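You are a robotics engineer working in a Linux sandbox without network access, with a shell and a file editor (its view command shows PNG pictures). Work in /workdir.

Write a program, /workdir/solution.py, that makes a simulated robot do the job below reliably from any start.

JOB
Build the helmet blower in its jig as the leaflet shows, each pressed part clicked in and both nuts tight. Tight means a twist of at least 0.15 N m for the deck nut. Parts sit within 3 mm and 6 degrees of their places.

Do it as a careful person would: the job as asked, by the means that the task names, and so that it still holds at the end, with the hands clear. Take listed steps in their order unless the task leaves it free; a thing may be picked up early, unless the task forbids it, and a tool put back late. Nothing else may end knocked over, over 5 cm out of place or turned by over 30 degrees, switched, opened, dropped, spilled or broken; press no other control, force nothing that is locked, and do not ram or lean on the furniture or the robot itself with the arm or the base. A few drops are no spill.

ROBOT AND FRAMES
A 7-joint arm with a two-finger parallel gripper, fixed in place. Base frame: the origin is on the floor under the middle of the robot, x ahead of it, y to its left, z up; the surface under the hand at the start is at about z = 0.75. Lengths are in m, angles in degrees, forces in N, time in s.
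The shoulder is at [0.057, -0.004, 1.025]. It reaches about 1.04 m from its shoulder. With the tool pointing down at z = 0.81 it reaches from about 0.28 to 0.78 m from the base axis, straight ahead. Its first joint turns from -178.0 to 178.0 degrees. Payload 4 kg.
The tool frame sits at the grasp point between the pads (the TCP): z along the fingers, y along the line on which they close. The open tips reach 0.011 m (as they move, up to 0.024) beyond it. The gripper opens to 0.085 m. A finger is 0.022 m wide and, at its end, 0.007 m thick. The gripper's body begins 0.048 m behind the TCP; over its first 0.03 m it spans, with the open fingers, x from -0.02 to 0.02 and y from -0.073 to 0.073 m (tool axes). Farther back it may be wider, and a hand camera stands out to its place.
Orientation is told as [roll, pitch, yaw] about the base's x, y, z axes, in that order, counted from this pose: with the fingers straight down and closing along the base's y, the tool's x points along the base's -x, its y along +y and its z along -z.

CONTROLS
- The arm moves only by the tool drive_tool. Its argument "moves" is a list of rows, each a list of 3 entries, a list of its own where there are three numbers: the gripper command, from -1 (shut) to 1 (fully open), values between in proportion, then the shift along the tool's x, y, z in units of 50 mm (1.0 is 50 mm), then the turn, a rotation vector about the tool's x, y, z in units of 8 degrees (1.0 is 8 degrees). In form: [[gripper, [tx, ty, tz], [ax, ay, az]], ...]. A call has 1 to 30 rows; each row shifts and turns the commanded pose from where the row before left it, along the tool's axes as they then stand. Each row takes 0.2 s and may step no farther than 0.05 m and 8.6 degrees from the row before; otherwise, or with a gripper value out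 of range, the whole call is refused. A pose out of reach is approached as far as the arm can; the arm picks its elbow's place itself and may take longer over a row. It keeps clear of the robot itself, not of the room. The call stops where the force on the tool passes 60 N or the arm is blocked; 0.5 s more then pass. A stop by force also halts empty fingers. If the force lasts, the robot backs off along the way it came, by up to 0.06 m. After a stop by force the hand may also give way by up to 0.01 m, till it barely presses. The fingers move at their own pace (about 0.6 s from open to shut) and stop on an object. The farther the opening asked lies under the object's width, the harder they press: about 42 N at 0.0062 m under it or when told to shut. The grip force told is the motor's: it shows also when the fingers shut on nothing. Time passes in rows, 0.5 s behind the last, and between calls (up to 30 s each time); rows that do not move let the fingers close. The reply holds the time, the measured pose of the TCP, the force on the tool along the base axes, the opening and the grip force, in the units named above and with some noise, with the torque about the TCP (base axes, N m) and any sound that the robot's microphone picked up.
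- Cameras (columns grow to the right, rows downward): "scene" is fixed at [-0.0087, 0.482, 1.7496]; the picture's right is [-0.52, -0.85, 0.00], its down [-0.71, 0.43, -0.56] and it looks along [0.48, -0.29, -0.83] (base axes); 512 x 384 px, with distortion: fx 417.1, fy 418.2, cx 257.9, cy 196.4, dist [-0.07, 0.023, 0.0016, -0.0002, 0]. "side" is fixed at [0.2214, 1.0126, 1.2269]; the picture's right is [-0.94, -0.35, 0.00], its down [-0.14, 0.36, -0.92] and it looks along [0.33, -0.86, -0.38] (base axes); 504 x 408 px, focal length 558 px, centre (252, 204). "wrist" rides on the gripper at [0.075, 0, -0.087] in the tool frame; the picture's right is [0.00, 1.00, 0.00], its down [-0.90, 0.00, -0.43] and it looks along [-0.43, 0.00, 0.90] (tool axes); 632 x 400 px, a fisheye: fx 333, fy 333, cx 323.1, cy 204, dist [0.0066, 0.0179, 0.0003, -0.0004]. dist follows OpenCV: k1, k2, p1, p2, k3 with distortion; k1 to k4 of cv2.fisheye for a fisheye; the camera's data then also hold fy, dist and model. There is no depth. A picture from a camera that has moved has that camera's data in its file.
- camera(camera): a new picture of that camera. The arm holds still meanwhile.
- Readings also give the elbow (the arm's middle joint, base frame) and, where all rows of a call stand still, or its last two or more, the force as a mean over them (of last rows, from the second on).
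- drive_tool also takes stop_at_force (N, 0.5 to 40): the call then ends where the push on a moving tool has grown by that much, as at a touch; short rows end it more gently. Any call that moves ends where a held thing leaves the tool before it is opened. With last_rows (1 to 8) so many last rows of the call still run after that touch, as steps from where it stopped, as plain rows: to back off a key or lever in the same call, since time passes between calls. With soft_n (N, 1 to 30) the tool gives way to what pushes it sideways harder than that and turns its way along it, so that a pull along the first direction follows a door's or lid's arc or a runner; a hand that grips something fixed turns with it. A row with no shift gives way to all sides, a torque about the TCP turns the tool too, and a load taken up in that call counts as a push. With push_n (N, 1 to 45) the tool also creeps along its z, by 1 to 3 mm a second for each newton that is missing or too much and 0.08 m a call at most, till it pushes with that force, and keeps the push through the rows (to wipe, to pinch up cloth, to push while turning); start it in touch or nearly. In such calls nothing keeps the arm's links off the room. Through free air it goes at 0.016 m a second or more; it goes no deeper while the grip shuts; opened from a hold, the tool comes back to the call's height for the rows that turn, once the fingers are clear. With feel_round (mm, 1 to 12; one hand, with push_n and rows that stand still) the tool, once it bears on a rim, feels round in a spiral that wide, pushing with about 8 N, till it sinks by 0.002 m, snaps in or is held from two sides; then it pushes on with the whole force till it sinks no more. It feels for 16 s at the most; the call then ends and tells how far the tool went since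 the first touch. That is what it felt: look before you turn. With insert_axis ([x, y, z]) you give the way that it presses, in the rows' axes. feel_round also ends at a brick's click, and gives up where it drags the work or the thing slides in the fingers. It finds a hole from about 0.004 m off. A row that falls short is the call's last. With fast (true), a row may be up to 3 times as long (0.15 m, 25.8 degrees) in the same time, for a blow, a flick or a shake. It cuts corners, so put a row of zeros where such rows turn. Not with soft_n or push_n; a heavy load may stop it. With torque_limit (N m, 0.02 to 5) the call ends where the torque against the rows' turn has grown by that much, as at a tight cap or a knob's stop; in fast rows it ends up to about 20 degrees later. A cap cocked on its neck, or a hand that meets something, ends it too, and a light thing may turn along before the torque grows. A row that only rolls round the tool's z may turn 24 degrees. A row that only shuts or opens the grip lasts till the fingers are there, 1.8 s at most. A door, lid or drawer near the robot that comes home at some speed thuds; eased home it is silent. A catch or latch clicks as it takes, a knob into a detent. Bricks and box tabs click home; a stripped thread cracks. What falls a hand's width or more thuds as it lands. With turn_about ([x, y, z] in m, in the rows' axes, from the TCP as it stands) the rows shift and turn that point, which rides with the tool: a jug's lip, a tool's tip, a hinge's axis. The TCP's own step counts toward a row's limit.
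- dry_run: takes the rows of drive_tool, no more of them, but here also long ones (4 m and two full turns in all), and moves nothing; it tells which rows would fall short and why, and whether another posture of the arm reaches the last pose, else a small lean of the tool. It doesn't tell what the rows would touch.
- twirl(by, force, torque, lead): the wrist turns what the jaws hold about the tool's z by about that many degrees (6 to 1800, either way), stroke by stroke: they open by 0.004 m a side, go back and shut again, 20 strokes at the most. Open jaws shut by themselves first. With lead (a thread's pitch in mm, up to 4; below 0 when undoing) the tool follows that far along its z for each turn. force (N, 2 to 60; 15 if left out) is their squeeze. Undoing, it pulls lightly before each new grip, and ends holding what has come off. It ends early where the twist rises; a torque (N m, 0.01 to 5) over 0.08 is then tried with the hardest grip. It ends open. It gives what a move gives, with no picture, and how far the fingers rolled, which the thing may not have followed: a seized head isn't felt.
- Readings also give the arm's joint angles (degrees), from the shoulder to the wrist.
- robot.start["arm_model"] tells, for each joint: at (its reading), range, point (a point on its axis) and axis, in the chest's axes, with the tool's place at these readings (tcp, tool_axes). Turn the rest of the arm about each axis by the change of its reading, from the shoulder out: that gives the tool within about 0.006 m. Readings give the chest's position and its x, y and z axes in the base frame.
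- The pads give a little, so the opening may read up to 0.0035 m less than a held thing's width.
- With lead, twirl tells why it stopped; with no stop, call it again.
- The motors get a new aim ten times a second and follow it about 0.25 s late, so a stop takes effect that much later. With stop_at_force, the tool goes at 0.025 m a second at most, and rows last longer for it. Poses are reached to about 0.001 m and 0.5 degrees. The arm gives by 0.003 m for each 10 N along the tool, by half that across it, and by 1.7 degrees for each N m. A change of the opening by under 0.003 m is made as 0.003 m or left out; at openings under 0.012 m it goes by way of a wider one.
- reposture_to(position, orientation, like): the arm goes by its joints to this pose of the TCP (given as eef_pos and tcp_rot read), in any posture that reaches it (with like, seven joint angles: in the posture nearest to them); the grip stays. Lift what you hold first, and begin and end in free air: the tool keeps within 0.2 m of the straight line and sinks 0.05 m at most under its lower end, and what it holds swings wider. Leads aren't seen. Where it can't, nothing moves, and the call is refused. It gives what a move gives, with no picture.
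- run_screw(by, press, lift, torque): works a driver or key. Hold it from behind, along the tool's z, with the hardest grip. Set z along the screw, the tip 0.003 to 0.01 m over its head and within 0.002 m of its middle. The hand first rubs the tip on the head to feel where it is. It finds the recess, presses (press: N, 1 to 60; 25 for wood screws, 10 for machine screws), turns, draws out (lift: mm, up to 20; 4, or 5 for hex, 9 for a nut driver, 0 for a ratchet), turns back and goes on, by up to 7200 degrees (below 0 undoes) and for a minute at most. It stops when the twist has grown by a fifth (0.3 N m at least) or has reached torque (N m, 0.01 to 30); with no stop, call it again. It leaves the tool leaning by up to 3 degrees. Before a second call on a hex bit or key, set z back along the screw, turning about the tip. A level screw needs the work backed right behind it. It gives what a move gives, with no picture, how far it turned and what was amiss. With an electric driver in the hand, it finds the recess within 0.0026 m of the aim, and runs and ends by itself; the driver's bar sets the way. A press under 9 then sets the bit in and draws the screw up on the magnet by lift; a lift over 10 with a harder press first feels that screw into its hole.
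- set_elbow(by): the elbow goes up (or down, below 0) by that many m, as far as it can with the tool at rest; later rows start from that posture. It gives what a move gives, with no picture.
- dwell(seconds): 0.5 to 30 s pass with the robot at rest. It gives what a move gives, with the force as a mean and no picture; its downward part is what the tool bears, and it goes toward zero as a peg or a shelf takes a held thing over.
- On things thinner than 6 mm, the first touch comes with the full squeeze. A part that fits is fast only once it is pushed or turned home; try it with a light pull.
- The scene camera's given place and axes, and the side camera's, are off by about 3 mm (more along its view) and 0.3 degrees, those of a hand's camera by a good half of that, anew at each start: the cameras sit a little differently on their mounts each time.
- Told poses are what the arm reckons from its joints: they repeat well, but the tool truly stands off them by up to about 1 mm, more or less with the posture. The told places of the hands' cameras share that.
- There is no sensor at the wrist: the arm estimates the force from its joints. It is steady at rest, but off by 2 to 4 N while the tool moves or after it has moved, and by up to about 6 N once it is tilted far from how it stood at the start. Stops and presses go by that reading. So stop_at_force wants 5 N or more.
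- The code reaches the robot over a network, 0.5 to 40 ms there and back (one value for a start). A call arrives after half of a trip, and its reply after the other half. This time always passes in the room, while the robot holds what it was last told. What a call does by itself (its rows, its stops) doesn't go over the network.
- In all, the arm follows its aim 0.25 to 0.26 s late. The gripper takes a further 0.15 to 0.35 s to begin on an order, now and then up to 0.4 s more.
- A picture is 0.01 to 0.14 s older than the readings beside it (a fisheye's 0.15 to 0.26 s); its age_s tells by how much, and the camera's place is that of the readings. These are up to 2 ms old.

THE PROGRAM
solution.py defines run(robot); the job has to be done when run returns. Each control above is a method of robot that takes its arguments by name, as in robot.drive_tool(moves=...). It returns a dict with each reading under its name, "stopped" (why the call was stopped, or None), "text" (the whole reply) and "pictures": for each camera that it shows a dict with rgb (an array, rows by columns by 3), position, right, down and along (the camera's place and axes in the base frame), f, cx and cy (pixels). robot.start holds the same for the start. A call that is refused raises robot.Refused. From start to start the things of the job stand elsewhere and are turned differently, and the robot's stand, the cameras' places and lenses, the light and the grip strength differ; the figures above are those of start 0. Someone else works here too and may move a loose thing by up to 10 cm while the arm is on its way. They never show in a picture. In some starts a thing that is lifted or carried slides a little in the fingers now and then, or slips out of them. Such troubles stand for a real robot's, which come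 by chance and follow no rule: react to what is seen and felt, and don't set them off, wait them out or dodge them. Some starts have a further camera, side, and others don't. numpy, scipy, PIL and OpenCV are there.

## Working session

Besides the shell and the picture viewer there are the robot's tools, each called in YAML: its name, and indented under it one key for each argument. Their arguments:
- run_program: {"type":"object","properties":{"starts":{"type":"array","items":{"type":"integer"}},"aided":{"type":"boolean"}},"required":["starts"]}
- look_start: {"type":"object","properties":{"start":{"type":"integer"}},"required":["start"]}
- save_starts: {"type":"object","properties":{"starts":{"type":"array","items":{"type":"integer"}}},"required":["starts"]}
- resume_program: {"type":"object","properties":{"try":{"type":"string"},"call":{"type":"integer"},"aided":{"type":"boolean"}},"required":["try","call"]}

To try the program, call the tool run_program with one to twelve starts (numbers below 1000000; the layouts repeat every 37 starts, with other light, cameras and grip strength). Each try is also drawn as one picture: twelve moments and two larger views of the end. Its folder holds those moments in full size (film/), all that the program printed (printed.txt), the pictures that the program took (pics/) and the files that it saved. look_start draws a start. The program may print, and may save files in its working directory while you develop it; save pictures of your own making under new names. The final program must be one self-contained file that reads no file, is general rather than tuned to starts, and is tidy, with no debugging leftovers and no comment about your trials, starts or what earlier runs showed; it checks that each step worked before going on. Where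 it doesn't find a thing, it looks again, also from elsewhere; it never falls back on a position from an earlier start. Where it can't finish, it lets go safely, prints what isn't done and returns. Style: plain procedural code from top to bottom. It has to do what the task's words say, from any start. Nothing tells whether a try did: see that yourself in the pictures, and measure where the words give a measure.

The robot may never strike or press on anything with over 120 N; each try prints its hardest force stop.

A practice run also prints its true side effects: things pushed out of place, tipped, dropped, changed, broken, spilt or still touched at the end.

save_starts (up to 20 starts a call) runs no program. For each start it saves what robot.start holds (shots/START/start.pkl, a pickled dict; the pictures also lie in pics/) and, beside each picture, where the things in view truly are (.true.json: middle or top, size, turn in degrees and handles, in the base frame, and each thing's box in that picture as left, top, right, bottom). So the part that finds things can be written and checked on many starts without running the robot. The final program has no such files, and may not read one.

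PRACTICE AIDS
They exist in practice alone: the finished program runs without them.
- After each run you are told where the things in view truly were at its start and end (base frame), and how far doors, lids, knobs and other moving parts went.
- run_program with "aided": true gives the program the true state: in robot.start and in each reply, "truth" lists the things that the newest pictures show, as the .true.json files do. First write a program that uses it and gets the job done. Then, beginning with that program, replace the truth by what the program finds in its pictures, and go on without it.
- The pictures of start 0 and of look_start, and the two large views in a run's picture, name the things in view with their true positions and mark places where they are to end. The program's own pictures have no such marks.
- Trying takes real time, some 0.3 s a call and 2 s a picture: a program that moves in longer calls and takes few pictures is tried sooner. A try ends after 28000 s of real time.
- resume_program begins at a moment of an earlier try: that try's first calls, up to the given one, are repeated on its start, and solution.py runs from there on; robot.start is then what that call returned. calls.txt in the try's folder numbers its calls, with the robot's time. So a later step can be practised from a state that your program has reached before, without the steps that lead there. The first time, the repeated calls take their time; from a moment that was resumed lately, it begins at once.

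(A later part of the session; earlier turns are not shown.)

```bash
cd /workdir; cat src/10_geometry.py src/20_models.py src/30_arm.py
```

```text
import functools
import itertools
import types

import cv2
import numpy as np
from scipy.spatial.transform import Rotation

MM = 0.001
UP = np.array([0.0, 0.0, 1.0])
BENCH_HEIGHT = 0.75


# ---------------------------------------------------------------- poses (4 x 4, base frame, m)

def pose(p=(0, 0, 0), R=None):
    T = np.eye(4)
    T[:3, 3] = p
    if R is not None:
        T[:3, :3] = R
    return T


def shift(x=0.0, y=0.0, z=0.0):
    return pose((x, y, z))


def turn(axis, degrees):
    """A turn about 'x', 'y' or 'z'."""
    T = np.eye(4)
    i, j = {"x": (1, 2), "y": (2, 0), "z": (0, 1)}[axis]
    T[i, i] = T[j, j] = np.cos(np.radians(degrees))
    T[j, i] = np.sin(np.radians(degrees))
    T[i, j] = -T[j, i]
    return T


def twist(v):
    """The pose of a shift (m) and a rotation vector (radians)."""
    return pose(v[:3], Rotation.from_rotvec(v[3:]).as_matrix())


def untwist(T):
    return np.r_[T[:3, 3], Rotation.from_matrix(T[:3, :3]).as_rotvec()]


def inv(T):
    return pose(-T[:3, :3].T @ T[:3, 3], T[:3, :3].T)


def apply(T, points):
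    return np.asarray(points) @ T[:3, :3].T + T[:3, 3]


def norm(v):
    return np.sqrt(np.sum(np.square(v), axis=-1))


def unit(v):
    return v / (norm(v)[..., None] + 1e-12)


def wrap(degrees):
    return (degrees + 180.0) % 360.0 - 180.0


def heading(v):
    return np.degrees(np.arctan2(v[1], v[0]))


def angle_between(a, b):
    return np.degrees(np.arccos(np.clip(np.dot(unit(a), unit(b)), -1, 1)))


# ---------------------------------------------------------------- shapes

def box(dx, dy, z0, z1, at=(0, 0), corner=0.0, wall=0.0):
    """An upright prism with rounded corners, hollow if it has a wall. Sizes are given in mm."""
    return np.array([at[0], at[1], z0, z1, dx / 2, dy / 2, corner, wall]) * MM


def rod(diameter, z0, z1, at=(0, 0), wall=0.0):
    return box(diameter, diameter, z0, z1, at, diameter / 2, wall)


def outline(prism, inset, step):
    """Points round a prism's section, and the outward normals there."""
    x, y, _, _, hx, hy, corner, _ = prism
    r = max(corner - inset, 0.0)
    a, b = hx - inset - r, hy - inset - r
    points, normals = [], []
    for quarter, (sx, sy) in enumerate(((1, 1), (-1, 1), (-1, -1), (1, -1))):
        n = int(np.ceil(r * np.pi / 2 / step)) + 1 if r > 1e-6 else 0
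        angles = (quarter + (np.arange(n) + 0.5) / max(n, 1)) * np.pi / 2
        arc = np.c_[np.cos(angles), np.sin(angles)]
        points.append([x + sx * a, y + sy * b] + r * arc)
        normals.append(arc)
        side = np.array([(0, 1), (-1, 0), (0, -1), (1, 0)][quarter], float)
        half, out = (a, b + r) if quarter % 2 == 0 else (b, a + r)
        n = int(round(2 * half / step))
        along = ((np.arange(n) + 0.5) / max(n, 1) * 2 - 1) * half
        points.append([x, y] + side * out + along[:, None] * [-side[1], side[0]])
        normals.append(np.tile(side, (n, 1)))
    return np.vstack(points), np.vstack(normals)


def section_distance(prism, x, y):
    """Signed distance in the plane from a prism's outer outline."""
    qx = np.abs(x - prism[0]) - prism[4] + prism[6]
    qy = np.abs(y - prism[1]) - prism[5] + prism[6]
    return np.hypot(np.maximum(qx, 0), np.maximum(qy, 0)) + np.minimum(np.maximum(qx, qy), 0) - prism[6]


def distance(solids, points):
    """Signed distance of points from a set of prisms, in the prisms' frame."""
    best = np.full(points.shape[:-1], np.inf)
    for prism in solids:
        d = section_distance(prism, points[..., 0], points[..., 1])
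        if prism[7]:
            d = np.abs(d + prism[7] / 2) - prism[7] / 2
        h = np.maximum(prism[2] - points[..., 2], points[..., 2] - prism[3])
        best = np.minimum(best, np.hypot(np.maximum(d, 0), np.maximum(h, 0)) + np.minimum(np.maximum(d, h), 0))
    return best


def hidden(solids, points, eye, margin=-0.15 * MM):
    """Which points the prisms hide from the eye; all in the prisms' frame."""
    out = np.zeros(len(points), bool)
    if not len(solids) or not len(points):
        return out
    way = eye - points
    way[np.abs(way) < 1e-9] = 1e-9
    s = np.asarray(solids)
    low = np.c_[s[:, 0] - s[:, 4], s[:, 1] - s[:, 5], s[:, 2]] - margin
    high = np.c_[s[:, 0] + s[:, 4], s[:, 1] + s[:, 5], s[:, 3]] + margin
    ta, tb = (low[:, None] - points) / way, (high[:, None] - points) / way
    t0 = np.maximum(np.minimum(ta, tb).max(2), 0)
    t1 = np.minimum(np.maximum(ta, tb).min(2), 1)
    k, i = np.nonzero(t0 < t1)
    t = t0[k, i] + np.linspace(0, 1, 7)[:, None] * (t1[k, i] - t0[k, i])
    d = section_distance(s[k].T, points[i, 0] + t * way[i, 0], points[i, 1] + t * way[i, 1])
    out[i[(d.min(0) < margin) & ((s[k, 7] == 0) | (d.max(0) > -s[k, 7] - margin))]] = True
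    return out


def line_samples(a, b, step):
    n = max(1, int(round(norm(b - a) / step)))
    points = a + ((np.arange(n) + 0.5) / n)[:, None] * (b - a)
    return points, np.tile(unit(b - a), (n, 1))


def shape(drawn, holes=(), lines=(), plain=(), bulk=(), step=2.0):
    """A thing's model. drawn: prisms whose edges show; holes: rims on a face; lines: further edges (mm);
    plain: prisms that hide things but show no edges; bulk: prisms that only the hand has to keep clear of."""
    step *= MM
    edges = [line_samples(np.array(a) * MM, np.array(b) * MM, step) for a, b in lines]
    rims = [(p, 0.0, p[2:4]) for p in drawn] + [(p, p[7], p[2:4]) for p in drawn if p[7]]
    for prism, inset, heights in rims + [(p, 0.0, p[3:4]) for p in holes]:
        xy, n = outline(prism, inset, step)
        for z in heights:
            edges.append((np.c_[xy, np.full(len(xy), z)], np.c_[-n[:, 1], n[:, 0], np.zeros(len(xy))]))
        if prism[6] <= inset and len(heights) == 2:
            for sx, sy in itertools.product((-1, 1), repeat=2):
                c = prism[:2] + [sx * (prism[4] - inset), sy * (prism[5] - inset)]
                edges.append(line_samples(np.r_[c, prism[2]], np.r_[c, prism[3]], step))
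    room = list(drawn) + list(plain) + list(bulk)
    skin = []
    for prism in room:
        xy = outline(prism, 0.0, max(4 * MM, prism[4] / 8))[0]
        for z in np.linspace(prism[2], prism[3], 2 + int((prism[3] - prism[2]) / 0.012)):
            skin.append(np.c_[xy, np.full(len(xy), z)])
    skin = np.vstack(skin)
    middle = (skin.min(0) + skin.max(0)) / 2
    weight = np.average([[0, 0, p[2:4].mean()] for p in room], 0, [p[4] * p[5] * (p[3] - p[2]) for p in room])
    return dict(points=np.vstack([e[0] for e in edges]), tangents=np.vstack([e[1] for e in edges]),
                rounded=[p for p in drawn if p[6] > 0], solids=list(drawn) + list(plain), room=room,
                step=step, skin=skin, middle=middle, weight=weight, reach=norm(skin - middle).max())


def visible_edges(model, eye):
    """The points and tangents of the edges and outlines that an eye sees, in the model's frame."""
    edges = [(model["points"], model["tangents"])]
    for x, y, z0, z1, hx, hy, r, _ in model["rounded"]:
        for sx, sy in itertools.product((-1, 1), repeat=2):
            cx, cy = x + sx * (hx - r), y + sy * (hy - r)
            far = np.hypot(eye[0] - cx, eye[1] - cy)
            if far > r * 1.05:
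                for side in (-1, 1):
                    a = np.arctan2(eye[1] - cy, eye[0] - cx) + side * np.arccos(r / far)
                    if np.cos(a) * sx > 0 and np.sin(a) * sy > 0:
                        c = [cx + r * np.cos(a), cy + r * np.sin(a)]
                        edges.append(line_samples(np.array(c + [z0]), np.array(c + [z1]), model["step"]))
    points, tangents = np.vstack([e[0] for e in edges]), np.vstack([e[1] for e in edges])
    keep = ~hidden(model["solids"], points, eye) & (np.abs((unit(eye - points) * tangents).sum(1)) < 0.97)
    return points[keep], tangents[keep]


# ---------------------------------------------------------------- the parts (mm, z up from the foot)

def strokes(corners, copies=1):
    """The lines through these corners, repeated round the z axis."""
    lines = []
    for k in range(copies):
        c = apply(turn("z", 360 / copies * k), corners)
        lines += list(zip(c, c[1:]))
    return lines


FAN_BLADES = strokes([(9, 3.1, 1.4), (27.1, 3.1, 1.4), (27.1, -3.1, 9.9), (9, -3.1, 9.9)], 7)
GUARD_RIBS = [line for y in (-1.7, 1.7) for line in strokes(
    [(25.6 * np.cos(a), y, 18.8 + 16.2 * np.sin(a)) for a in np.radians([10, 30, 45, 60, 75])], 8)]
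FILTER_PANELS = strokes([(6.2, -30, 6), (6.2, 30, 6), (6.2, 30, 42), (6.2, -30, 42), (6.2, -30, 6)], 2)

CORNERS = [(70, 47), (-70, 47), (70, -47), (-70, -47)]
STUDS = [(52, 0), (-52, 0)]
SLOTS = [(71, 0), (-71, 0)]
TIMER_AT, CUTOUT_AT = (30, -44), (-30, -44)
FLOOR, RIM, DECK_TOP = 4.0, 18.0, 62.0

SHAPES = {
    "base": shape([box(170, 124.2, 0, RIM, corner=12.5, wall=3.3), rod(37, FLOOR, 11.8, wall=3.3),
                   box(27.8, 25.8, FLOOR, 11.8, TIMER_AT, wall=2.55), box(29.7, 19.8, FLOOR, 11.8, CUTOUT_AT, wall=2.55)]
                  + [box(17.9, 75.8, FLOOR, 16, at, wall=2.55) for at in SLOTS]
                  + [rod(5.5, FLOOR, 71, at) for at in STUDS]
                  + [box(101.5, 9.6, 0, 11.6, (0, y)) for y in (-65.7, 65.7)]
                  + [box(9.6, 31.8, 0, 11.6, (x, 0)) for x in (-90.7, 90.7)],
                  plain=[box(169, 123, 0, FLOOR, corner=12.5)], step=3.5),
    "motor": shape([rod(29.2, 0, 28), rod(5, 28, 41.5)], step=1.5),
    "fan": shape([rod(18, 0, 20.3)], lines=FAN_BLADES, plain=[rod(16, 20, 21.5)], bulk=[rod(54.5, 0.5, 10.5)], step=1.5),
    "filter": shape([box(11.8, 69.5, 0, 47.7)], lines=FILTER_PANELS),
    "timer": shape([box(21.4, 19.6, 0, 39.8), rod(5.8, 39.8, 68.8)], step=1.5),
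    "cutout": shape([box(23.4, 13.6, 0, 27.7)], step=1.5),
    "deck": shape([box(170.3, 124.2, 0, 44, corner=12.6), rod(50, 44, 59, wall=4.1)]
                  + [rod(6.6, 44, 53, at) for at in CORNERS],
                  holes=[rod(6.2, 0, 44, at) for at in STUDS] + [rod(6.6, 0, 44, TIMER_AT), rod(31, 0, 44)], step=3.0),
    "nut": shape([rod(22, 0, 12)], holes=[rod(5.2, 0, 12), rod(5.2, 0, 0)], step=1.2),
    "wheel": shape([rod(22.9, 0, 10.2)], holes=[rod(19.9, 0, 13.7)], plain=[rod(19.5, 10, 13.6)], step=1.2),
    "heater": shape([rod(41.5, 0, 30, wall=6.2)], step=1.5),
    "duct": shape([rod(57, 0, 90, wall=3.25)]),
    "guard": shape([rod(56.6, 7.7, 18.8, wall=7), rod(49.4, 0, 7.7, wall=3.4)], lines=GUARD_RIBS,
                   plain=[rod(43.4, 2, 17, wall=0.9)], bulk=[rod(48, 18, 27), rod(36, 27, 33), rod(20, 33, 36.5)], step=1.5),
    "prop": shape([rod(13.1, 0, 71), rod(17.6, 75.5, 80.4)], holes=[rod(10, 0, 85.2)],
                  plain=[rod(13, 71, 82), rod(9.5, 82, 85)], step=1.5),
}

# Each kind's hue (degrees; None for greys), the turn about its axis after which it looks the same (0: any),
# whether it is the same upside down, and the ways it may rest: the usual ones, then those after a fall.
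UPRIGHT, FLAT, EDGE, INVERTED = np.eye(4), turn("y", 90) @ turn("z", 90), turn("y", 90), turn("y", 180)
KINDS = {name: types.SimpleNamespace(hue=hue, spin=spin, flips=flips, rests=rests) for name, hue, spin, flips, *rests in (
    ("deck", None, 360, False, [UPRIGHT]),
    ("duct", 182, 0, True, [UPRIGHT, FLAT]),
    ("prop", 48, 0, False, [UPRIGHT], [FLAT]),
    ("filter", None, 180, True, [UPRIGHT, EDGE], [FLAT]),
    ("heater", None, 0, True, [UPRIGHT], [FLAT]),
    ("guard", None, 45, False, [UPRIGHT]),
    ("fan", None, 360 / 7, False, [UPRIGHT], [INVERTED]),
    ("timer", 222, 180, False, [UPRIGHT, FLAT, EDGE]),
    ("cutout", 0, 180, True, [UPRIGHT, FLAT, EDGE]),
    ("wheel", 24, 0, False, [UPRIGHT], [FLAT, INVERTED]),
    ("motor", None, 0, False, [UPRIGHT, FLAT]),
    ("nut", None, 0, True, [UPRIGHT], [FLAT]))}

# The bench round the jig, in the jig's frame: x along the mat, y away from the robot, z up from the mat.
MAT, BLOWER = box(882, 165, -6, 0), box(162, 116, 0, DECK_TOP, corner=9)
FILTER_STANDS = shape([box(17.6, 75.8, 0, 9.5, (x, 40), wall=2.5) for x in (135, 180)], step=5)
BENCH = [(np.eye(4), shape([MAT], plain=[box(1250, 460, -40, -6, (0, -95)), box(1250, 500, -40, -12, (0, 385))], step=5)),
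         (np.eye(4), FILTER_STANDS),
         (shift(-0.408, 0.102, -0.006) @ turn("x", -30), shape([box(430, 10, 0, 310, (0, 5))], step=20)),
         (np.eye(4), shape([rod(76, -10, 52, (205, 158)), box(50, 60, -10, 22, (265, 150)),
                            box(100, 180, -10, 4, (330, 185)), box(230, 180, -10, 12, (530, 200)),
                            rod(290, -10, 290, (215, 385)), box(150, 200, -10, 140, (-75, 390)),
                            box(260, 260, -10, 200, (540, 410))], step=20))]


# ---------------------------------------------------------------- the hand (tool frame)

WIDEST = 0.085
CAMERA_AT = np.array([0.075, 0.0, -0.087])


def fingertip(opening):
    """How far the tips stand out beyond the TCP at this opening."""
    return np.sqrt(0.0575 ** 2 - (opening / 2 - 0.0057) ** 2) - 0.033


def link(a, b, width, thickness):
    d = b - a
    return (shift(0, *a * MM) @ turn("x", -np.degrees(np.arctan2(*d))),
            [box(width, thickness, -0.3 * thickness, norm(d) + 0.3 * thickness)])


def fingers(opening):
    """The two finger linkages as (pose, prisms)."""
    half, tip = opening / MM / 2, fingertip(opening) / MM
    root, pivot = np.array([13.2, -77.5]), np.array([half + 7.5, tip - 44.5])
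    swing = np.arctan2(37, 44) - np.arctan2(*(pivot - root))
    outer = pivot + [18, -6.5]
    crank = np.array([30.6, -83.5]) + 31.7 * np.array([np.cos(swing - 0.12), np.sin(swing - 0.12)])
    out = [(np.eye(4), [box(22, 7, tip - 37.5, tip, (0, s * (half + 3.5))) for s in (1, -1)]
            + [box(15, 7, tip - 42, tip - 10, (0, s * (half + 10))) for s in (1, -1)])]
    for m in (np.array([1, 1]), np.array([-1, 1])):
        out += [link(m * pivot, m * outer, 27, 12), link(m * root, m * pivot, 39, 12), link(m * outer, m * crank, 27, 11)]
    return out


HAND_BODY = [(np.eye(4), [box(28, 40, -100, -49), box(32, 80, -100, -62), rod(76, -140, -100),
                          box(24, 30, -122, -83, (-41, 0)), box(50, 96, -166, -141, (55, 0)), rod(92, -320, -140)]),
             (pose(CAMERA_AT) @ turn("y", -25.5), [box(28, 28, -27, 1)])]


def surface(bodies, step):
    """Points on the sides and lower ends of the hand's prisms."""
    out = []
    for T, prisms in bodies:
        for p in prisms:
            xy = np.vstack([outline(p, 0.0, step)[0], p[:2] + (p[4:6] - 0.3 * p[6]) * [(1, 1), (1, -1), (-1, 1), (-1, -1)]])
            out += [apply(T, np.c_[xy, np.full(len(xy), z)]) for z in np.linspace(p[2], p[3], 2 + int((p[3] - p[2]) / step))]
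            for inset in np.arange(step, min(p[4:6]), step):
                xy = outline(p, inset, step)[0]
                out.append(apply(T, np.c_[xy, np.full(len(xy), p[3])]))
    return np.vstack(out)


@functools.lru_cache(maxsize=None)
def hand_points(opening_mm):
    linkage = fingers(opening_mm * MM)
    return np.vstack([surface(linkage[:1], 3 * MM), surface(linkage[1:], 6 * MM), surface(HAND_BODY, 10 * MM)])


# ---------------------------------------------------------------- the arm

# What the program knows: the last reading, the commanded pose and opening, the jig, the parts, what is held.
S = types.SimpleNamespace()
DOWN = pose(R=np.diag([-1.0, 1.0, -1.0]))
GIVE = 0.55 * MM  # how far the tool stays behind its aim for each newton that it pushes with


class Trouble(Exception):
    """A step went wrong in a way that asks for a new look and another try."""


class Stuck(Exception):
    """The job can not go on."""


def take_reading(reply):
    S.reply = reply
    S.tool = pose(reply["eef_pos"], Rotation.from_euler("xyz", reply["tcp_rot"], degrees=True).as_matrix()) @ DOWN
    S.width = reply["gripper_width"]
    S.clicked = S.clicked or any(line.startswith("heard") and ("snap" in line or "click" in line)
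                                 for line in reply["text"].splitlines())
    return reply


def begin(robot):
    S.robot, S.clicked = robot, False
    take_reading(robot.start)
    S.aim, S.opening = S.tool, WIDEST
    arm = robot.start["arm_model"]
    point = np.array(arm["point"])
    S.shoulder = np.r_[point[0, :2], point[1, 2]] + robot.start["chest position"]
    S.upper_arm, S.forearm = norm(point[3] - point[1]), norm(point[5] - point[3])
    S.hand_length = norm(arm["tcp"] - point[5])
    S.mount = np.eye(4)
    S.jig, S.parts, S.held, S.hold, S.mistaken = None, [], None, None, []


def azimuth(p):
    return heading(p[:2] - S.shoulder[:2])


def lean_and_wrist(T):
    """A tool pose as its lean from straight down (a rotation vector) and the wrist's turn in degrees,
    which is 0 with the camera on the side away from the robot."""
    axis = np.cross(-UP, T[:3, 2])
    lean = unit(axis) * np.arctan2(norm(axis), -T[2, 2])
    level = Rotation.from_rotvec(-lean).apply(T[:3, 0])
    return lean, wrap(heading(level) - azimuth(T[:3, 3]))


def tool_at(p, wrist=0.0, lean=(0.0, 0.0, 0.0)):
    p = np.asarray(p, float)
    return twist(np.r_[p, lean]) @ turn("z", azimuth(p) + wrist + 180) @ DOWN


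def strain(T):
    """0 for an easy pose of the arm, growing toward its limits, infinite beyond them."""
    to_wrist = T[:3, 3] - S.hand_length * T[:3, 2] - S.shoulder
    d, flat = norm(to_wrist), norm(to_wrist[:2])
    longest = S.upper_arm + S.forearm - 0.012
    if not 0.29 < d < longest or flat < 0.22:
        return np.inf
    droop = np.arccos((S.forearm ** 2 + d * d - S.upper_arm ** 2) / (2 * S.forearm * d))
    slope = np.arctan2(to_wrist[2], flat) - droop
    bend = angle_between(np.r_[to_wrist[:2] / flat * np.cos(slope), np.sin(slope)], T[:3, 2])
    lean, wrist = lean_and_wrist(T)
    widest = 165 - 0.8 * np.degrees(norm(lean))
    if bend > 110 or abs(wrist) > widest:
        return np.inf
    return (wrist / widest) ** 4 + max(0.0, d - longest + 0.02) / 0.02 + max(0.0, bend - 95) / 15


def between(a, b, step, spin):
    """Poses from a to b: a straight line, with the wrist turning the way that its joint allows."""
    (lean_a, wrist_a), (lean_b, wrist_b) = lean_and_wrist(a), lean_and_wrist(b)
    if abs(wrist_a - wrist_b) > 340:
        wrist_b = wrist_a + wrap(wrist_b - wrist_a)
    yaw_a = azimuth(a[:3, 3]) + wrist_a
    yaw = wrap(azimuth(b[:3, 3]) - azimuth(a[:3, 3])) + wrist_b - wrist_a
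    whole = np.degrees(norm(lean_b - lean_a)) + abs(yaw)
    n = max(1, int(np.ceil(max(norm(b[:3, 3] - a[:3, 3]) / step, whole / spin))))
    return [twist(np.r_[a[:3, 3] + f * (b[:3, 3] - a[:3, 3]), lean_a + f * (lean_b - lean_a)])
            @ turn("z", yaw_a + f * yaw + 180) @ DOWN for f in np.arange(1, n + 1) / n]


def row(step=np.eye(4)):
    v = untwist(step)
    return [float(np.clip(2 * S.opening / WIDEST - 1, -1, 1)), (v[:3] / 0.05).tolist(), (np.degrees(v[3:]) / 8).tolist()]


def drive(path, **options):
    """One call through these poses. Returns whether it ran to its end."""
    reply = take_reading(S.robot.drive_tool(moves=[row(inv(a) @ b) for a, b in zip([S.aim] + path, path)], **options))
    whole = not reply["stopped"] and "out of reach" not in reply["text"]
    if not whole:
        S.aim = S.tool
    elif "push_n" in options:
        S.aim = raised(S.tool, -GIVE * options["push_n"])
    else:
        S.aim = path[-1]
    return whole


def path_through(goals, step):
    path = [S.aim]
    for goal in goals:
        path += between(path[-1], goal, step, 8.0)
    return path[1:]


def on_aim():
    miss = untwist(inv(S.aim) @ S.tool)
    return norm(miss[:3]) < 0.0015 and norm(miss[3:]) < np.radians(0.9)


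def move(*goals, step=0.045, settle=0):
    """Drives through the goals in turn, in free air. Returns whether the tool got there."""
    for _ in range(3):
        path = path_through(goals, step) + [goals[-1]] * settle
        if not all(drive(path[i:i + 30]) for i in range(0, len(path), 30)):
            return False
        if not on_aim():
            drive([S.aim] * 2)
        if on_aim():
            S.aim = S.aim @ twist(0.25 * untwist(inv(S.aim) @ S.tool))
            return True
        log("miss", small(inv(S.aim) @ S.tool), S.reply["ft_force"])  #D
        S.aim, goals = S.tool, goals[-1:]
        if norm(S.reply["ft_force"]) > 9:
            break
    return False


def feel_toward(goal, force, step=0.0015):
    """Goes slowly toward the goal till something pushes back with that force. Returns whether something did."""
    path, way = path_through([goal], step) + [goal], unit(goal[:3, 3] - S.aim[:3, 3])
    met = not all(drive(path[i:i + 30], stop_at_force=force) for i in range(0, len(path), 30))
    if "row's line" in S.reply["text"]:
        S.aim = shift(*way * (way @ (S.tool - goal)[:3, 3])) @ goal
    return met


def push_down(force):
    """Aims under where the tool stands, so that the arm's own give makes about that push."""
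    goal = raised(S.aim, over(S.aim) - GIVE * force)
    drive(path_through([goal], 0.003) + [goal] * 2)


def roll(degrees):
    """Turns the tool about its own axis."""
    n = max(1, int(np.ceil(abs(degrees) / 23.9)))
    return drive([S.aim @ turn("z", degrees * k / n) for k in range(1, n + 1)])


def set_opening(opening):
    S.opening = min(max(opening, 0.0), WIDEST)
    drive([S.aim] * 3)


def raised(T, height):
    return shift(0, 0, height) @ T


def over(T):
    """How much higher than that pose the tool stands."""
    return S.tool[2, 3] - T[2, 3]
```

```bash
cd /workdir; cat src/50_travel.py src/60_survey.py src/65_plan.py
```

```text
# ---------------------------------------------------------------- keeping clear of things

def surroundings(skip=(), bench=True):
    bodies = things(skip)
    return bodies + [(S.jig @ T, model) for T, model in BENCH] if bench and S.jig is not None else bodies


def gap(points, bodies, most=0.03):
    """The least distance of the points from the bodies, counted up to most."""
    for T, model in bodies:
        near = points[norm(points - apply(T, model["middle"])) < model["reach"] + most]
        local = apply(inv(T), near)
        for prism in model["room"]:
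            close = ((local[:, 2] < prism[3] + most) & (np.abs(local[:, 0] - prism[0]) < prism[4] + most)
                     & (np.abs(local[:, 1] - prism[1]) < prism[5] + most))
            if close.any():
                most = min(most, distance([prism], local[close]).min())
        if most < 0:
            break
    return most


def carried_points():
    """Points on the hand and on what it holds, in the tool frame."""
    points = hand_points(round(S.width / MM / 2) * 2)[::3]
    if S.held is not None:
        points = np.vstack([points, apply(S.hold, SHAPES[S.held.kind]["skin"])])
    return points


def within_reach(T):
    """The pose drawn toward the robot as far as the arm's length requires."""
    to_wrist = T[:3, 3] - S.hand_length * T[:3, 2] - S.shoulder
    excess = norm(to_wrist[:2]) - np.sqrt((S.upper_arm + S.forearm - 0.014) ** 2 - to_wrist[2] ** 2)
    return shift(*(-max(excess, 0) * unit(to_wrist[:2]))) @ T


def way_to(goal, berth):
    """Waypoints to the goal: straight up, across at the lowest height that clears everything, and straight down."""
    points, bodies = carried_points(), surroundings()
    start = S.aim
    across = norm(goal[:2, 3] - start[:2, 3])
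    room = berth + min(0.025, 0.004 + 0.3 * (across + 0.1 * norm(untwist(inv(start) @ goal)[3:])))
    lowest = min(start[2, 3], goal[2, 3])
    if S.held is None and across > 0.1:
        lowest = max(lowest, BENCH_HEIGHT + 0.135)
    for height in np.arange(min(lowest, 1.19), 1.2, 0.015):
        a, b = (within_reach(raised(T, height - T[2, 3])) if height > T[2, 3] else T for T in (start, goal))
        if all(gap(apply(T, points), bodies, room) >= room for T in [a] + between(a, b, 0.02, 12.0)):
            break
    return [T for T, end in ((a, start), (b, goal)) if T is not end] + [goal]


def travel(goal, settle=2, berth=0.0):
    for _ in range(2):
        if move(*way_to(goal, berth), settle=settle):
            return
        if "out of reach" not in S.reply["text"]:
            break
        unwind(goal[:3, 3])
    raise Trouble("the arm did not get where it was sent")


def camera_pose(target, far, R):
    """The pose with the tool turned as R from which the camera looks straight at the target from that far."""
    R = R[:3, :3]
    return pose(target - R @ (CAMERA_AT + far * unit(np.array([-0.43, 0.0, 0.9]))), R)


def unwind(p):
    """Brings the arm into its plain posture, elbow up and wrist in mid range, high over the bench's front."""
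    move(within_reach(raised(S.aim, max(0.0, 1.1 - S.aim[2, 3]))))
    side = azimuth(p)
    for far, height in ((0.42, 1.1), (0.36, 1.15), (0.48, 1.2)):
        goal = np.r_[S.shoulder[:2] + far * unit(p[:2] - S.shoulder[:2]), height]
        try:
            take_reading(S.robot.reposture_to(position=goal.tolist(), orientation=[0.0, 0.0, float(wrap(side + 180))],
                                              like=[float(side), 15, 0, 80, 0, 85, 0]))
            S.aim = S.tool
            return
        except S.robot.Refused:
            continue


# ---------------------------------------------------------------- the first look round

def new_part(name, kind, T=None, fixed=False):
    part = types.SimpleNamespace(name=name, kind=kind, T=T, fixed=fixed, seated=False, parked=False, last_seen=np.zeros(3),
                                 askew=False, way_known=False, missed=False, faint=False, turnovers=0, strokes=0)
    S.parts.append(part)
    return part


def named(name):
    return next(part for part in S.parts if part.name == name)


WHOLE_BENCH = [(x, 0.0) for x in np.linspace(-0.42, 0.42, 7)] + [(x, -0.13) for x in np.linspace(0.42, -0.42, 5)]
WHOLE_BENCH_AGAIN = [(x, -0.2) for x in np.linspace(-0.45, 0.45, 6)] + [(x, 0.05) for x in np.linspace(0.49, -0.49, 8)]


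def survey(spots, yaws=(-90, -120, -60)):
    """Pictures from above of spots given in the jig's frame."""
    views = []
    for x, y in spots:
        target = apply(S.jig, (x, y, 0))
        options = [camera_pose(target, far, S.jig @ turn("x", lean) @ turn("z", yaw) @ DOWN)
                   for far in (0.28, 0.34) for yaw in yaws for lean in (22, 10, 35, 0, 48)]
        for goal in options:
            if strain(goal) < 1 and gap(apply(goal, hand_points(84)), surroundings()) >= 0.03:
                travel(goal)
                views.append(look())
                break
    return views


def find_base(views):
    """The jig's pose from views of it, starting from the rough one; None if the base is not seen there."""
    model, base = SHAPES["base"], S.jig[:3, 3]
    views = sorted(views, key=lambda view: norm(view["T"][:3, 3] - base))[:2]
    guesses = [S.jig @ turn("z", a) for a in np.arange(-6, 6.1, 1.5)]
    T = best_match(model, guesses, views, grid(0.045, 0.0015))[0][1]
    T, share = fit(model, T, views, leeway((10, 10, 3), (0.1, 0.1, 3)), spans=(3, 3, 2, 2, 1.5))
    return shift(0, 0, base[2] - T[2, 3]) @ T if share > 0.3 else None


def circle_round(height, far):
    """Pictures from all round of the spot that high over the jig's middle."""
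    target, views = apply(S.jig, (0, 0, height)), []
    outward = np.cross(-UP, np.r_[unit(target[:2] - S.shoulder[:2]), 0])
    for wrist, lean in ((-125, 0), (-60, 0), (0, 24), (0, -12), (60, 0), (125, 0)):
        for more in (0, 8, 16):
            goal = camera_pose(target, far, tool_at(target, wrist, np.radians(lean + more) * outward))
            if np.isfinite(strain(goal)):
                travel(goal, settle=3)
                views.append(look())
                break
    return views


def remember_the_deck():
    """Replaces the earlier pictures of the jig, now that the deck is on."""
    set_opening(WIDEST)
    S.earlier = [view for view in S.earlier if norm(view["tool"][:2, 3] - S.jig[:2, 3]) > 0.12]
    S.earlier += [bare(view) for view in circle_round(DECK_TOP * MM, 0.33)]


def revisit(earlier, berth):
    """New pictures from where these were taken, with the edges that are new in them."""
    views = []
    for before in sorted(earlier, key=lambda view: view["time"]):
        travel(before["tool"], berth=berth)
        views.append(look())
        views[-1]["new"] = new_edges(views[-1], before)
        log("revisit", before["time"])  #D
    return views


def search_for(part):
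    """Looks for a part whose place is not known: round where it was last seen, then over the whole bench.
    The hand keeps so far from everything that the part could stand on top of it."""
    set_opening(WIDEST)
    berth, views = SHAPES[part.kind]["skin"][:, 2].max(), []
    earlier = [view for view in S.earlier if gap(apply(view["tool"], hand_points(84)), things(), berth) >= berth]
    earlier.sort(key=lambda view: norm(apply(view["T"], (0, 0, 0.25))[:2] - part.last_seen[:2]))
    for some, enough in ((earlier[:6], 0.4), (earlier[6:], 0.3)):
        views += revisit(some, berth)
        find_parts(views, 0.52)
        if part.T is None:
            find_fallen(part, views, enough)
        if part.T is not None:
            return
    find_parts(views + survey(WHOLE_BENCH_AGAIN, (-60, -120, -90)))
    if part.T is None:
        raise Stuck("the " + part.name + " can not be found")


# ---------------------------------------------------------------- choosing grasps

# Where each kind is gripped (mm): its width between the pads, the yaw of the closing line from its y axis
# (None: round), half the face's breadth, and the heights between which the face lies.
GRIPS = {
    "motor": [(29.6, None, 0, 1, 27.5)],
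    "fan": [(18, None, 0, 11, 20.3)],
    "filter": [(70, 0, 6, 0, 48), (12, 90, 35, 0, 48)],
    "timer": [(20, 0, 11, 0, 40), (22, 90, 10, 0, 40)],
    "cutout": [(14, 0, 12, 0, 28), (24, 90, 7, 0, 28)],
    "deck": [(50, None, 0, 44, 59)],
    "nut": [(22, None, 0, 0, 12)],
    "wheel": [(23, None, 0, 0, 10.2)],
    "heater": [(41.5, None, 0, 0, 30)],
    "duct": [(57, None, 0, 0, 90)],
    "guard": [(56.6, None, 0, 7.7, 18.8)],
    "prop": [(17.6, None, 0, 75.5, 80.4)],
}
GRIPS_WHEN_FALLEN = {"timer": [(5.8, None, 0, 42, 68)], "prop": [(13, None, 0, 20, 62)],
                     "fan": [(53.5, 90 + k * 360 / 7, 12, 1.4, 9.9) for k in range(7)]}
# Squat parts fall upright by themselves when they are let go on their foot's edge, tilted so many degrees.
TOPPLES = {"fan": 60, "guard": 40, "nut": 35, "wheel": 35, "heater": 30}


def is_round(kind):
    return KINDS[kind].spin < 90


def grasps(kind, T, tilts, fine):
    """The ways to grip a kind that rests at T, tilted so many degrees from its axis: (cost, width, tool in its frame).
    With fine there are more of them, also off the middle of the pads."""
    first_yaw = heading(np.cross(T[2, :3], UP)) - 90 if abs(T[2, 2]) < 0.998 else 0.0
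    all_round = first_yaw + np.arange(0, 360, 10 if fine else 15)
    for width, yaw, breadth, z0, z1 in GRIPS[kind] + (GRIPS_WHEN_FALLEN.get(kind, []) if T[2, 2] < 0.9 else []):
        across, up = np.meshgrid(np.linspace(-breadth, breadth, 15 if breadth else 1), np.linspace(z0, z1, 25))
        face = np.c_[across.ravel(), 0 * up.ravel(), up.ravel()] * MM
        tip = fingertip(width * MM)
        for tilt, aside in itertools.product(tilts, (0, -4, 4, -7, 7) if fine else (0,)):
            yaws = [a for a in (all_round if yaw is None else (yaw, yaw + 180))
                    if abs((T @ turn("z", a))[2, 1]) < 0.55 and (T @ turn("z", a) @ turn("y", tilt))[2, 2] > 0.33]
            heights = np.linspace(z0, z1, 3 + min(int((z1 - z0) / 5), 7))[::1 if abs(tilt) <= 90 else -1]
            if tilt % 180 == 0:
                places = [(heights[-1], bite) for bite in (5, 6.5, 8, 9.5, 11, 13, 16, 20, 25, 30) if bite < z1 - z0 + 10]
            else:
                places = itertools.product(heights[1:], (0, 2.5, 5, 8, 12))
            for height, bite in places if yaws else []:
                G = shift(0, 0, height * MM) @ turn("y", tilt) @ DOWN @ shift(aside * MM, 0, bite * MM - tip)
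                on_pad = apply(inv(G), face)
                on_pad = on_pad[(np.abs(on_pad[:, 0]) < 10 * MM) & (on_pad[:, 2] < tip - 0.5 * MM) & (on_pad[:, 2] > tip - 0.036)]
                lever = norm(on_pad.std(0)) if len(on_pad) > 3 else 0.0
                if lever > 1.1 * MM and on_pad[:, 2].min() < tip - 3.5 * MM:
                    cost = 4 * MM / lever + min(abs(tilt), 180 - abs(tilt)) / 90 + abs(aside) / 10 + 2 * (width < 10)
                    for a in yaws:
                        yield cost + 3 * abs((T @ turn("z", a))[2, 1]), width * MM, turn("z", a) @ G


def room_for_hand(tool, width, bodies, own):
    """(cost, margin): how tight it is to come down onto a grasp with the fingers a margin wider on each side."""
    best = (np.inf, None)
    points = apply(tool, hand_points(round(width / MM)))
    shut = gap(points, bodies, 0.006)
    if shut < 0.8 * MM or gap(points, [own], 0.001) < -1.2 * MM:
        return best
    for margin in (5 * MM, 3 * MM, 2 * MM):
        points = apply(tool, hand_points(round(min(width + 2 * margin, WIDEST) / MM)))
        low = points[points[:, 2] < points[:, 2].min() + 0.06]
        points = np.vstack([points] + [low[::2] + rise * UP for rise in (0.008, 0.02, 0.04)])
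        room = min(shut, gap(points, bodies, 0.006), gap(points, [own], 0.006) + 0.5 * MM)
        if room > 0.8 * MM:
            best = min(best, (3 * MM / room + 2 * MM / margin - 0.9, margin), key=lambda item: item[0])
        if room >= min(shut, margin):
            break
    return best


def tool_cost(tool):
    lean, wrist = lean_and_wrist(tool)
    return 2 * strain(tool) + 0.5 * norm(lean) ** 2


def either_way_up(part):
    return KINDS[part.kind].flips and not part.way_known


def turned_over(kind, T):
    middle = shift(*SHAPES[kind]["middle"])
    return T @ middle @ INVERTED @ inv(middle)


def plan_transfer(part, targets, tilts, fine):
    """The best grasp to take the part from where it rests to one of the (cost, pose) targets, or None."""
    model, bodies, known = SHAPES[part.kind], surroundings([part.name]), {}

    def room(tool, width, T):
        key = (np.round(tool[:3] * 2000).astype(int).tobytes(), width)
        if key not in known:
            known[key] = room_for_hand(tool, width, bodies, (T, model))
        return known[key]

    def ends(G):
        """The target poses for this grasp with the arm's cost there, cheapest first."""
        spun = inv(turn("z", heading(G[:2, 1]))) if is_round(part.kind) else np.eye(4)
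        key = np.round((spun @ G)[:3, :3], 2).tobytes()
        if key not in known:
            known[key] = sorted(((cost + tool_cost(P @ spun @ G), k) for k, (cost, P) in enumerate(targets)))[:12]
        return [(cost, targets[k][1] @ spun) for cost, k in known[key] if np.isfinite(cost)]

    options = []
    for T in [part.T, turned_over(part.kind, part.T)][:1 + either_way_up(part)]:
        for cost, width, G in grasps(part.kind, T, tilts, fine):
            cost += tool_cost(T @ G)
            if np.isfinite(cost) and ends(G):
                options.append((cost + ends(G)[0][0], cost, T, width, G))
    best = types.SimpleNamespace(cost=9.0)
    for least, cost, T, width, G in sorted(options, key=lambda option: option[0])[:6000]:
        if least > best.cost - 0.1:
            break
        tight, margin = room(T @ G, width, T)
        for end_cost, P in ends(G):
            if cost + tight + end_cost > best.cost - 0.1:
                break
            end_tight, end_margin = room(P @ G, width, P)
            if cost + tight + end_cost + end_tight < best.cost and np.isfinite(strain(P @ G)):
                best = types.SimpleNamespace(cost=cost + tight + end_cost + end_tight, T=T, G=G, P=P, width=width,
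                                             margin=margin, end_margin=end_margin)
    return best if best.cost < 9.0 else None


def seat_of(part):
    return named(part.host).T @ part.seat


def seats(part):
    step = 15 if is_round(part.kind) else KINDS[part.kind].spin
    return [(0.0, seat_of(part) @ turn("z", yaw)) for yaw in np.arange(0, 360, step)]


def parking_places(part, rest, nearest=0.36):
    """Free spots on the bench's front strip, with the part turned as rest and at all yaws."""
    model, others, out = SHAPES[part.kind], things([part.name]), []
    here = S.tool[:3, 3] if part is S.held else part.T[:3, 3]
    for x, y in itertools.product(np.arange(-0.48, 0.49, 0.06), (-0.17, -0.23)):
        spot = apply(S.jig, (x, y - max(0.0, model["reach"] - 0.085), 0))
        far = norm(spot[:2] - S.shoulder[:2])
        if nearest < far < 0.66 and gap(spot[None], others, 0.2) > model["reach"] + 0.05:
            out.append((2 * norm(spot - here) + 3 * abs(far - 0.52), spot))
    poses = []
    for cost, spot in sorted(out, key=lambda item: item[0])[:8]:
        T = settled(model, pose(spot, rest[:3, :3]) @ shift(*-model["middle"]))
        poses += [(cost, shift(*spot) @ turn("z", yaw) @ shift(*-spot) @ T) for yaw in range(0, 360, 20)]
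    return poses


def tilt_of(part):
    tilt = angle_between(part.T[:3, 2], UP)
    return min(tilt, 180 - tilt) if either_way_up(part) else tilt


def handy_to_stand_up(part):
    """Parking places where the part lies on its side, in line with the robot."""
    if is_round(part.kind):
        rests = [FLAT, FLAT @ turn("z", 180)]
    else:
        rests = [level(part.kind, part.T)] if tilt_of(part) < 135 else [FLAT, EDGE]
    poses = []
    for rest in rests:
        for cost, P in parking_places(part, rest, 0.49):
            off = angle_between(P[:2, 2], S.shoulder[:2] - P[:2, 3])
            if (min(off, 180 - off) if either_way_up(part) else off) < 25:
                poses.append((cost, P))
    return poses


def both_ways(*tilts):
    return sorted({sign * tilt for tilt in tilts for sign in (1, -1)}, key=abs)


def ways_on(part, to_seat, fine):
    """The moves that bring a part nearer to its seat, best first: (what it leads to, targets, tilts of the tool)."""
    tilt = tilt_of(part)
    if tilt < 4 and to_seat and on_the_bench(part.kind, part.T):
        yield "seat", seats(part), [0]
        yield "seat", seats(part), both_ways(11, 22)
    if 45 <= tilt < 135:
        yield "bench", parking_places(part, UPRIGHT), both_ways(48, 55, 62, 69)
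    if tilt >= 45 and part.kind in TOPPLES:
        on_edge = [place for lean in both_ways(TOPPLES[part.kind]) for place in parking_places(part, turn("x", lean))]
        yield "topple", on_edge, both_ways(62, 76, 90, 104, 111, 118, 125)
    if tilt >= 135 and part.kind != "fan":
        yield "bench", handy_to_stand_up(part), both_ways(118, 125, 132, 139, 146)
    if fine or not part.parked:
        if tilt < 45:
            yield "bench", parking_places(part, UPRIGHT), both_ways(0, 11, 22, 33) + both_ways(6, 16) * fine
        elif tilt < 135:
            yield "bench", handy_to_stand_up(part), both_ways(90, 75, 105, 60, 120)
        else:
            yield "bench", parking_places(part, INVERTED, 0.49), [180] + both_ways(169, 158)
    if fine and not on_the_bench(part.kind, part.T):
        yield "topple", parking_places(part, part.T), both_ways(*range(0, 181, 15))


def next_move(part, to_seat=True):
    """A plan that takes the part to its seat or else to a spot from which that is easier; None if there is none."""
    for fine in (False, True):
        plans = []
        for leads_to, targets, tilts in ways_on(part, to_seat, fine):
            plan = plan_transfer(part, targets, tilts, fine)
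            if plan:
                plan.leads_to = leads_to
                if plan.cost < 4.8 or part.parked or fine:
                    return plan
                plans.append((plan.cost + len(plans), plan))
        if plans:
            return min(plans, key=lambda item: item[0])[1]
    return None
```

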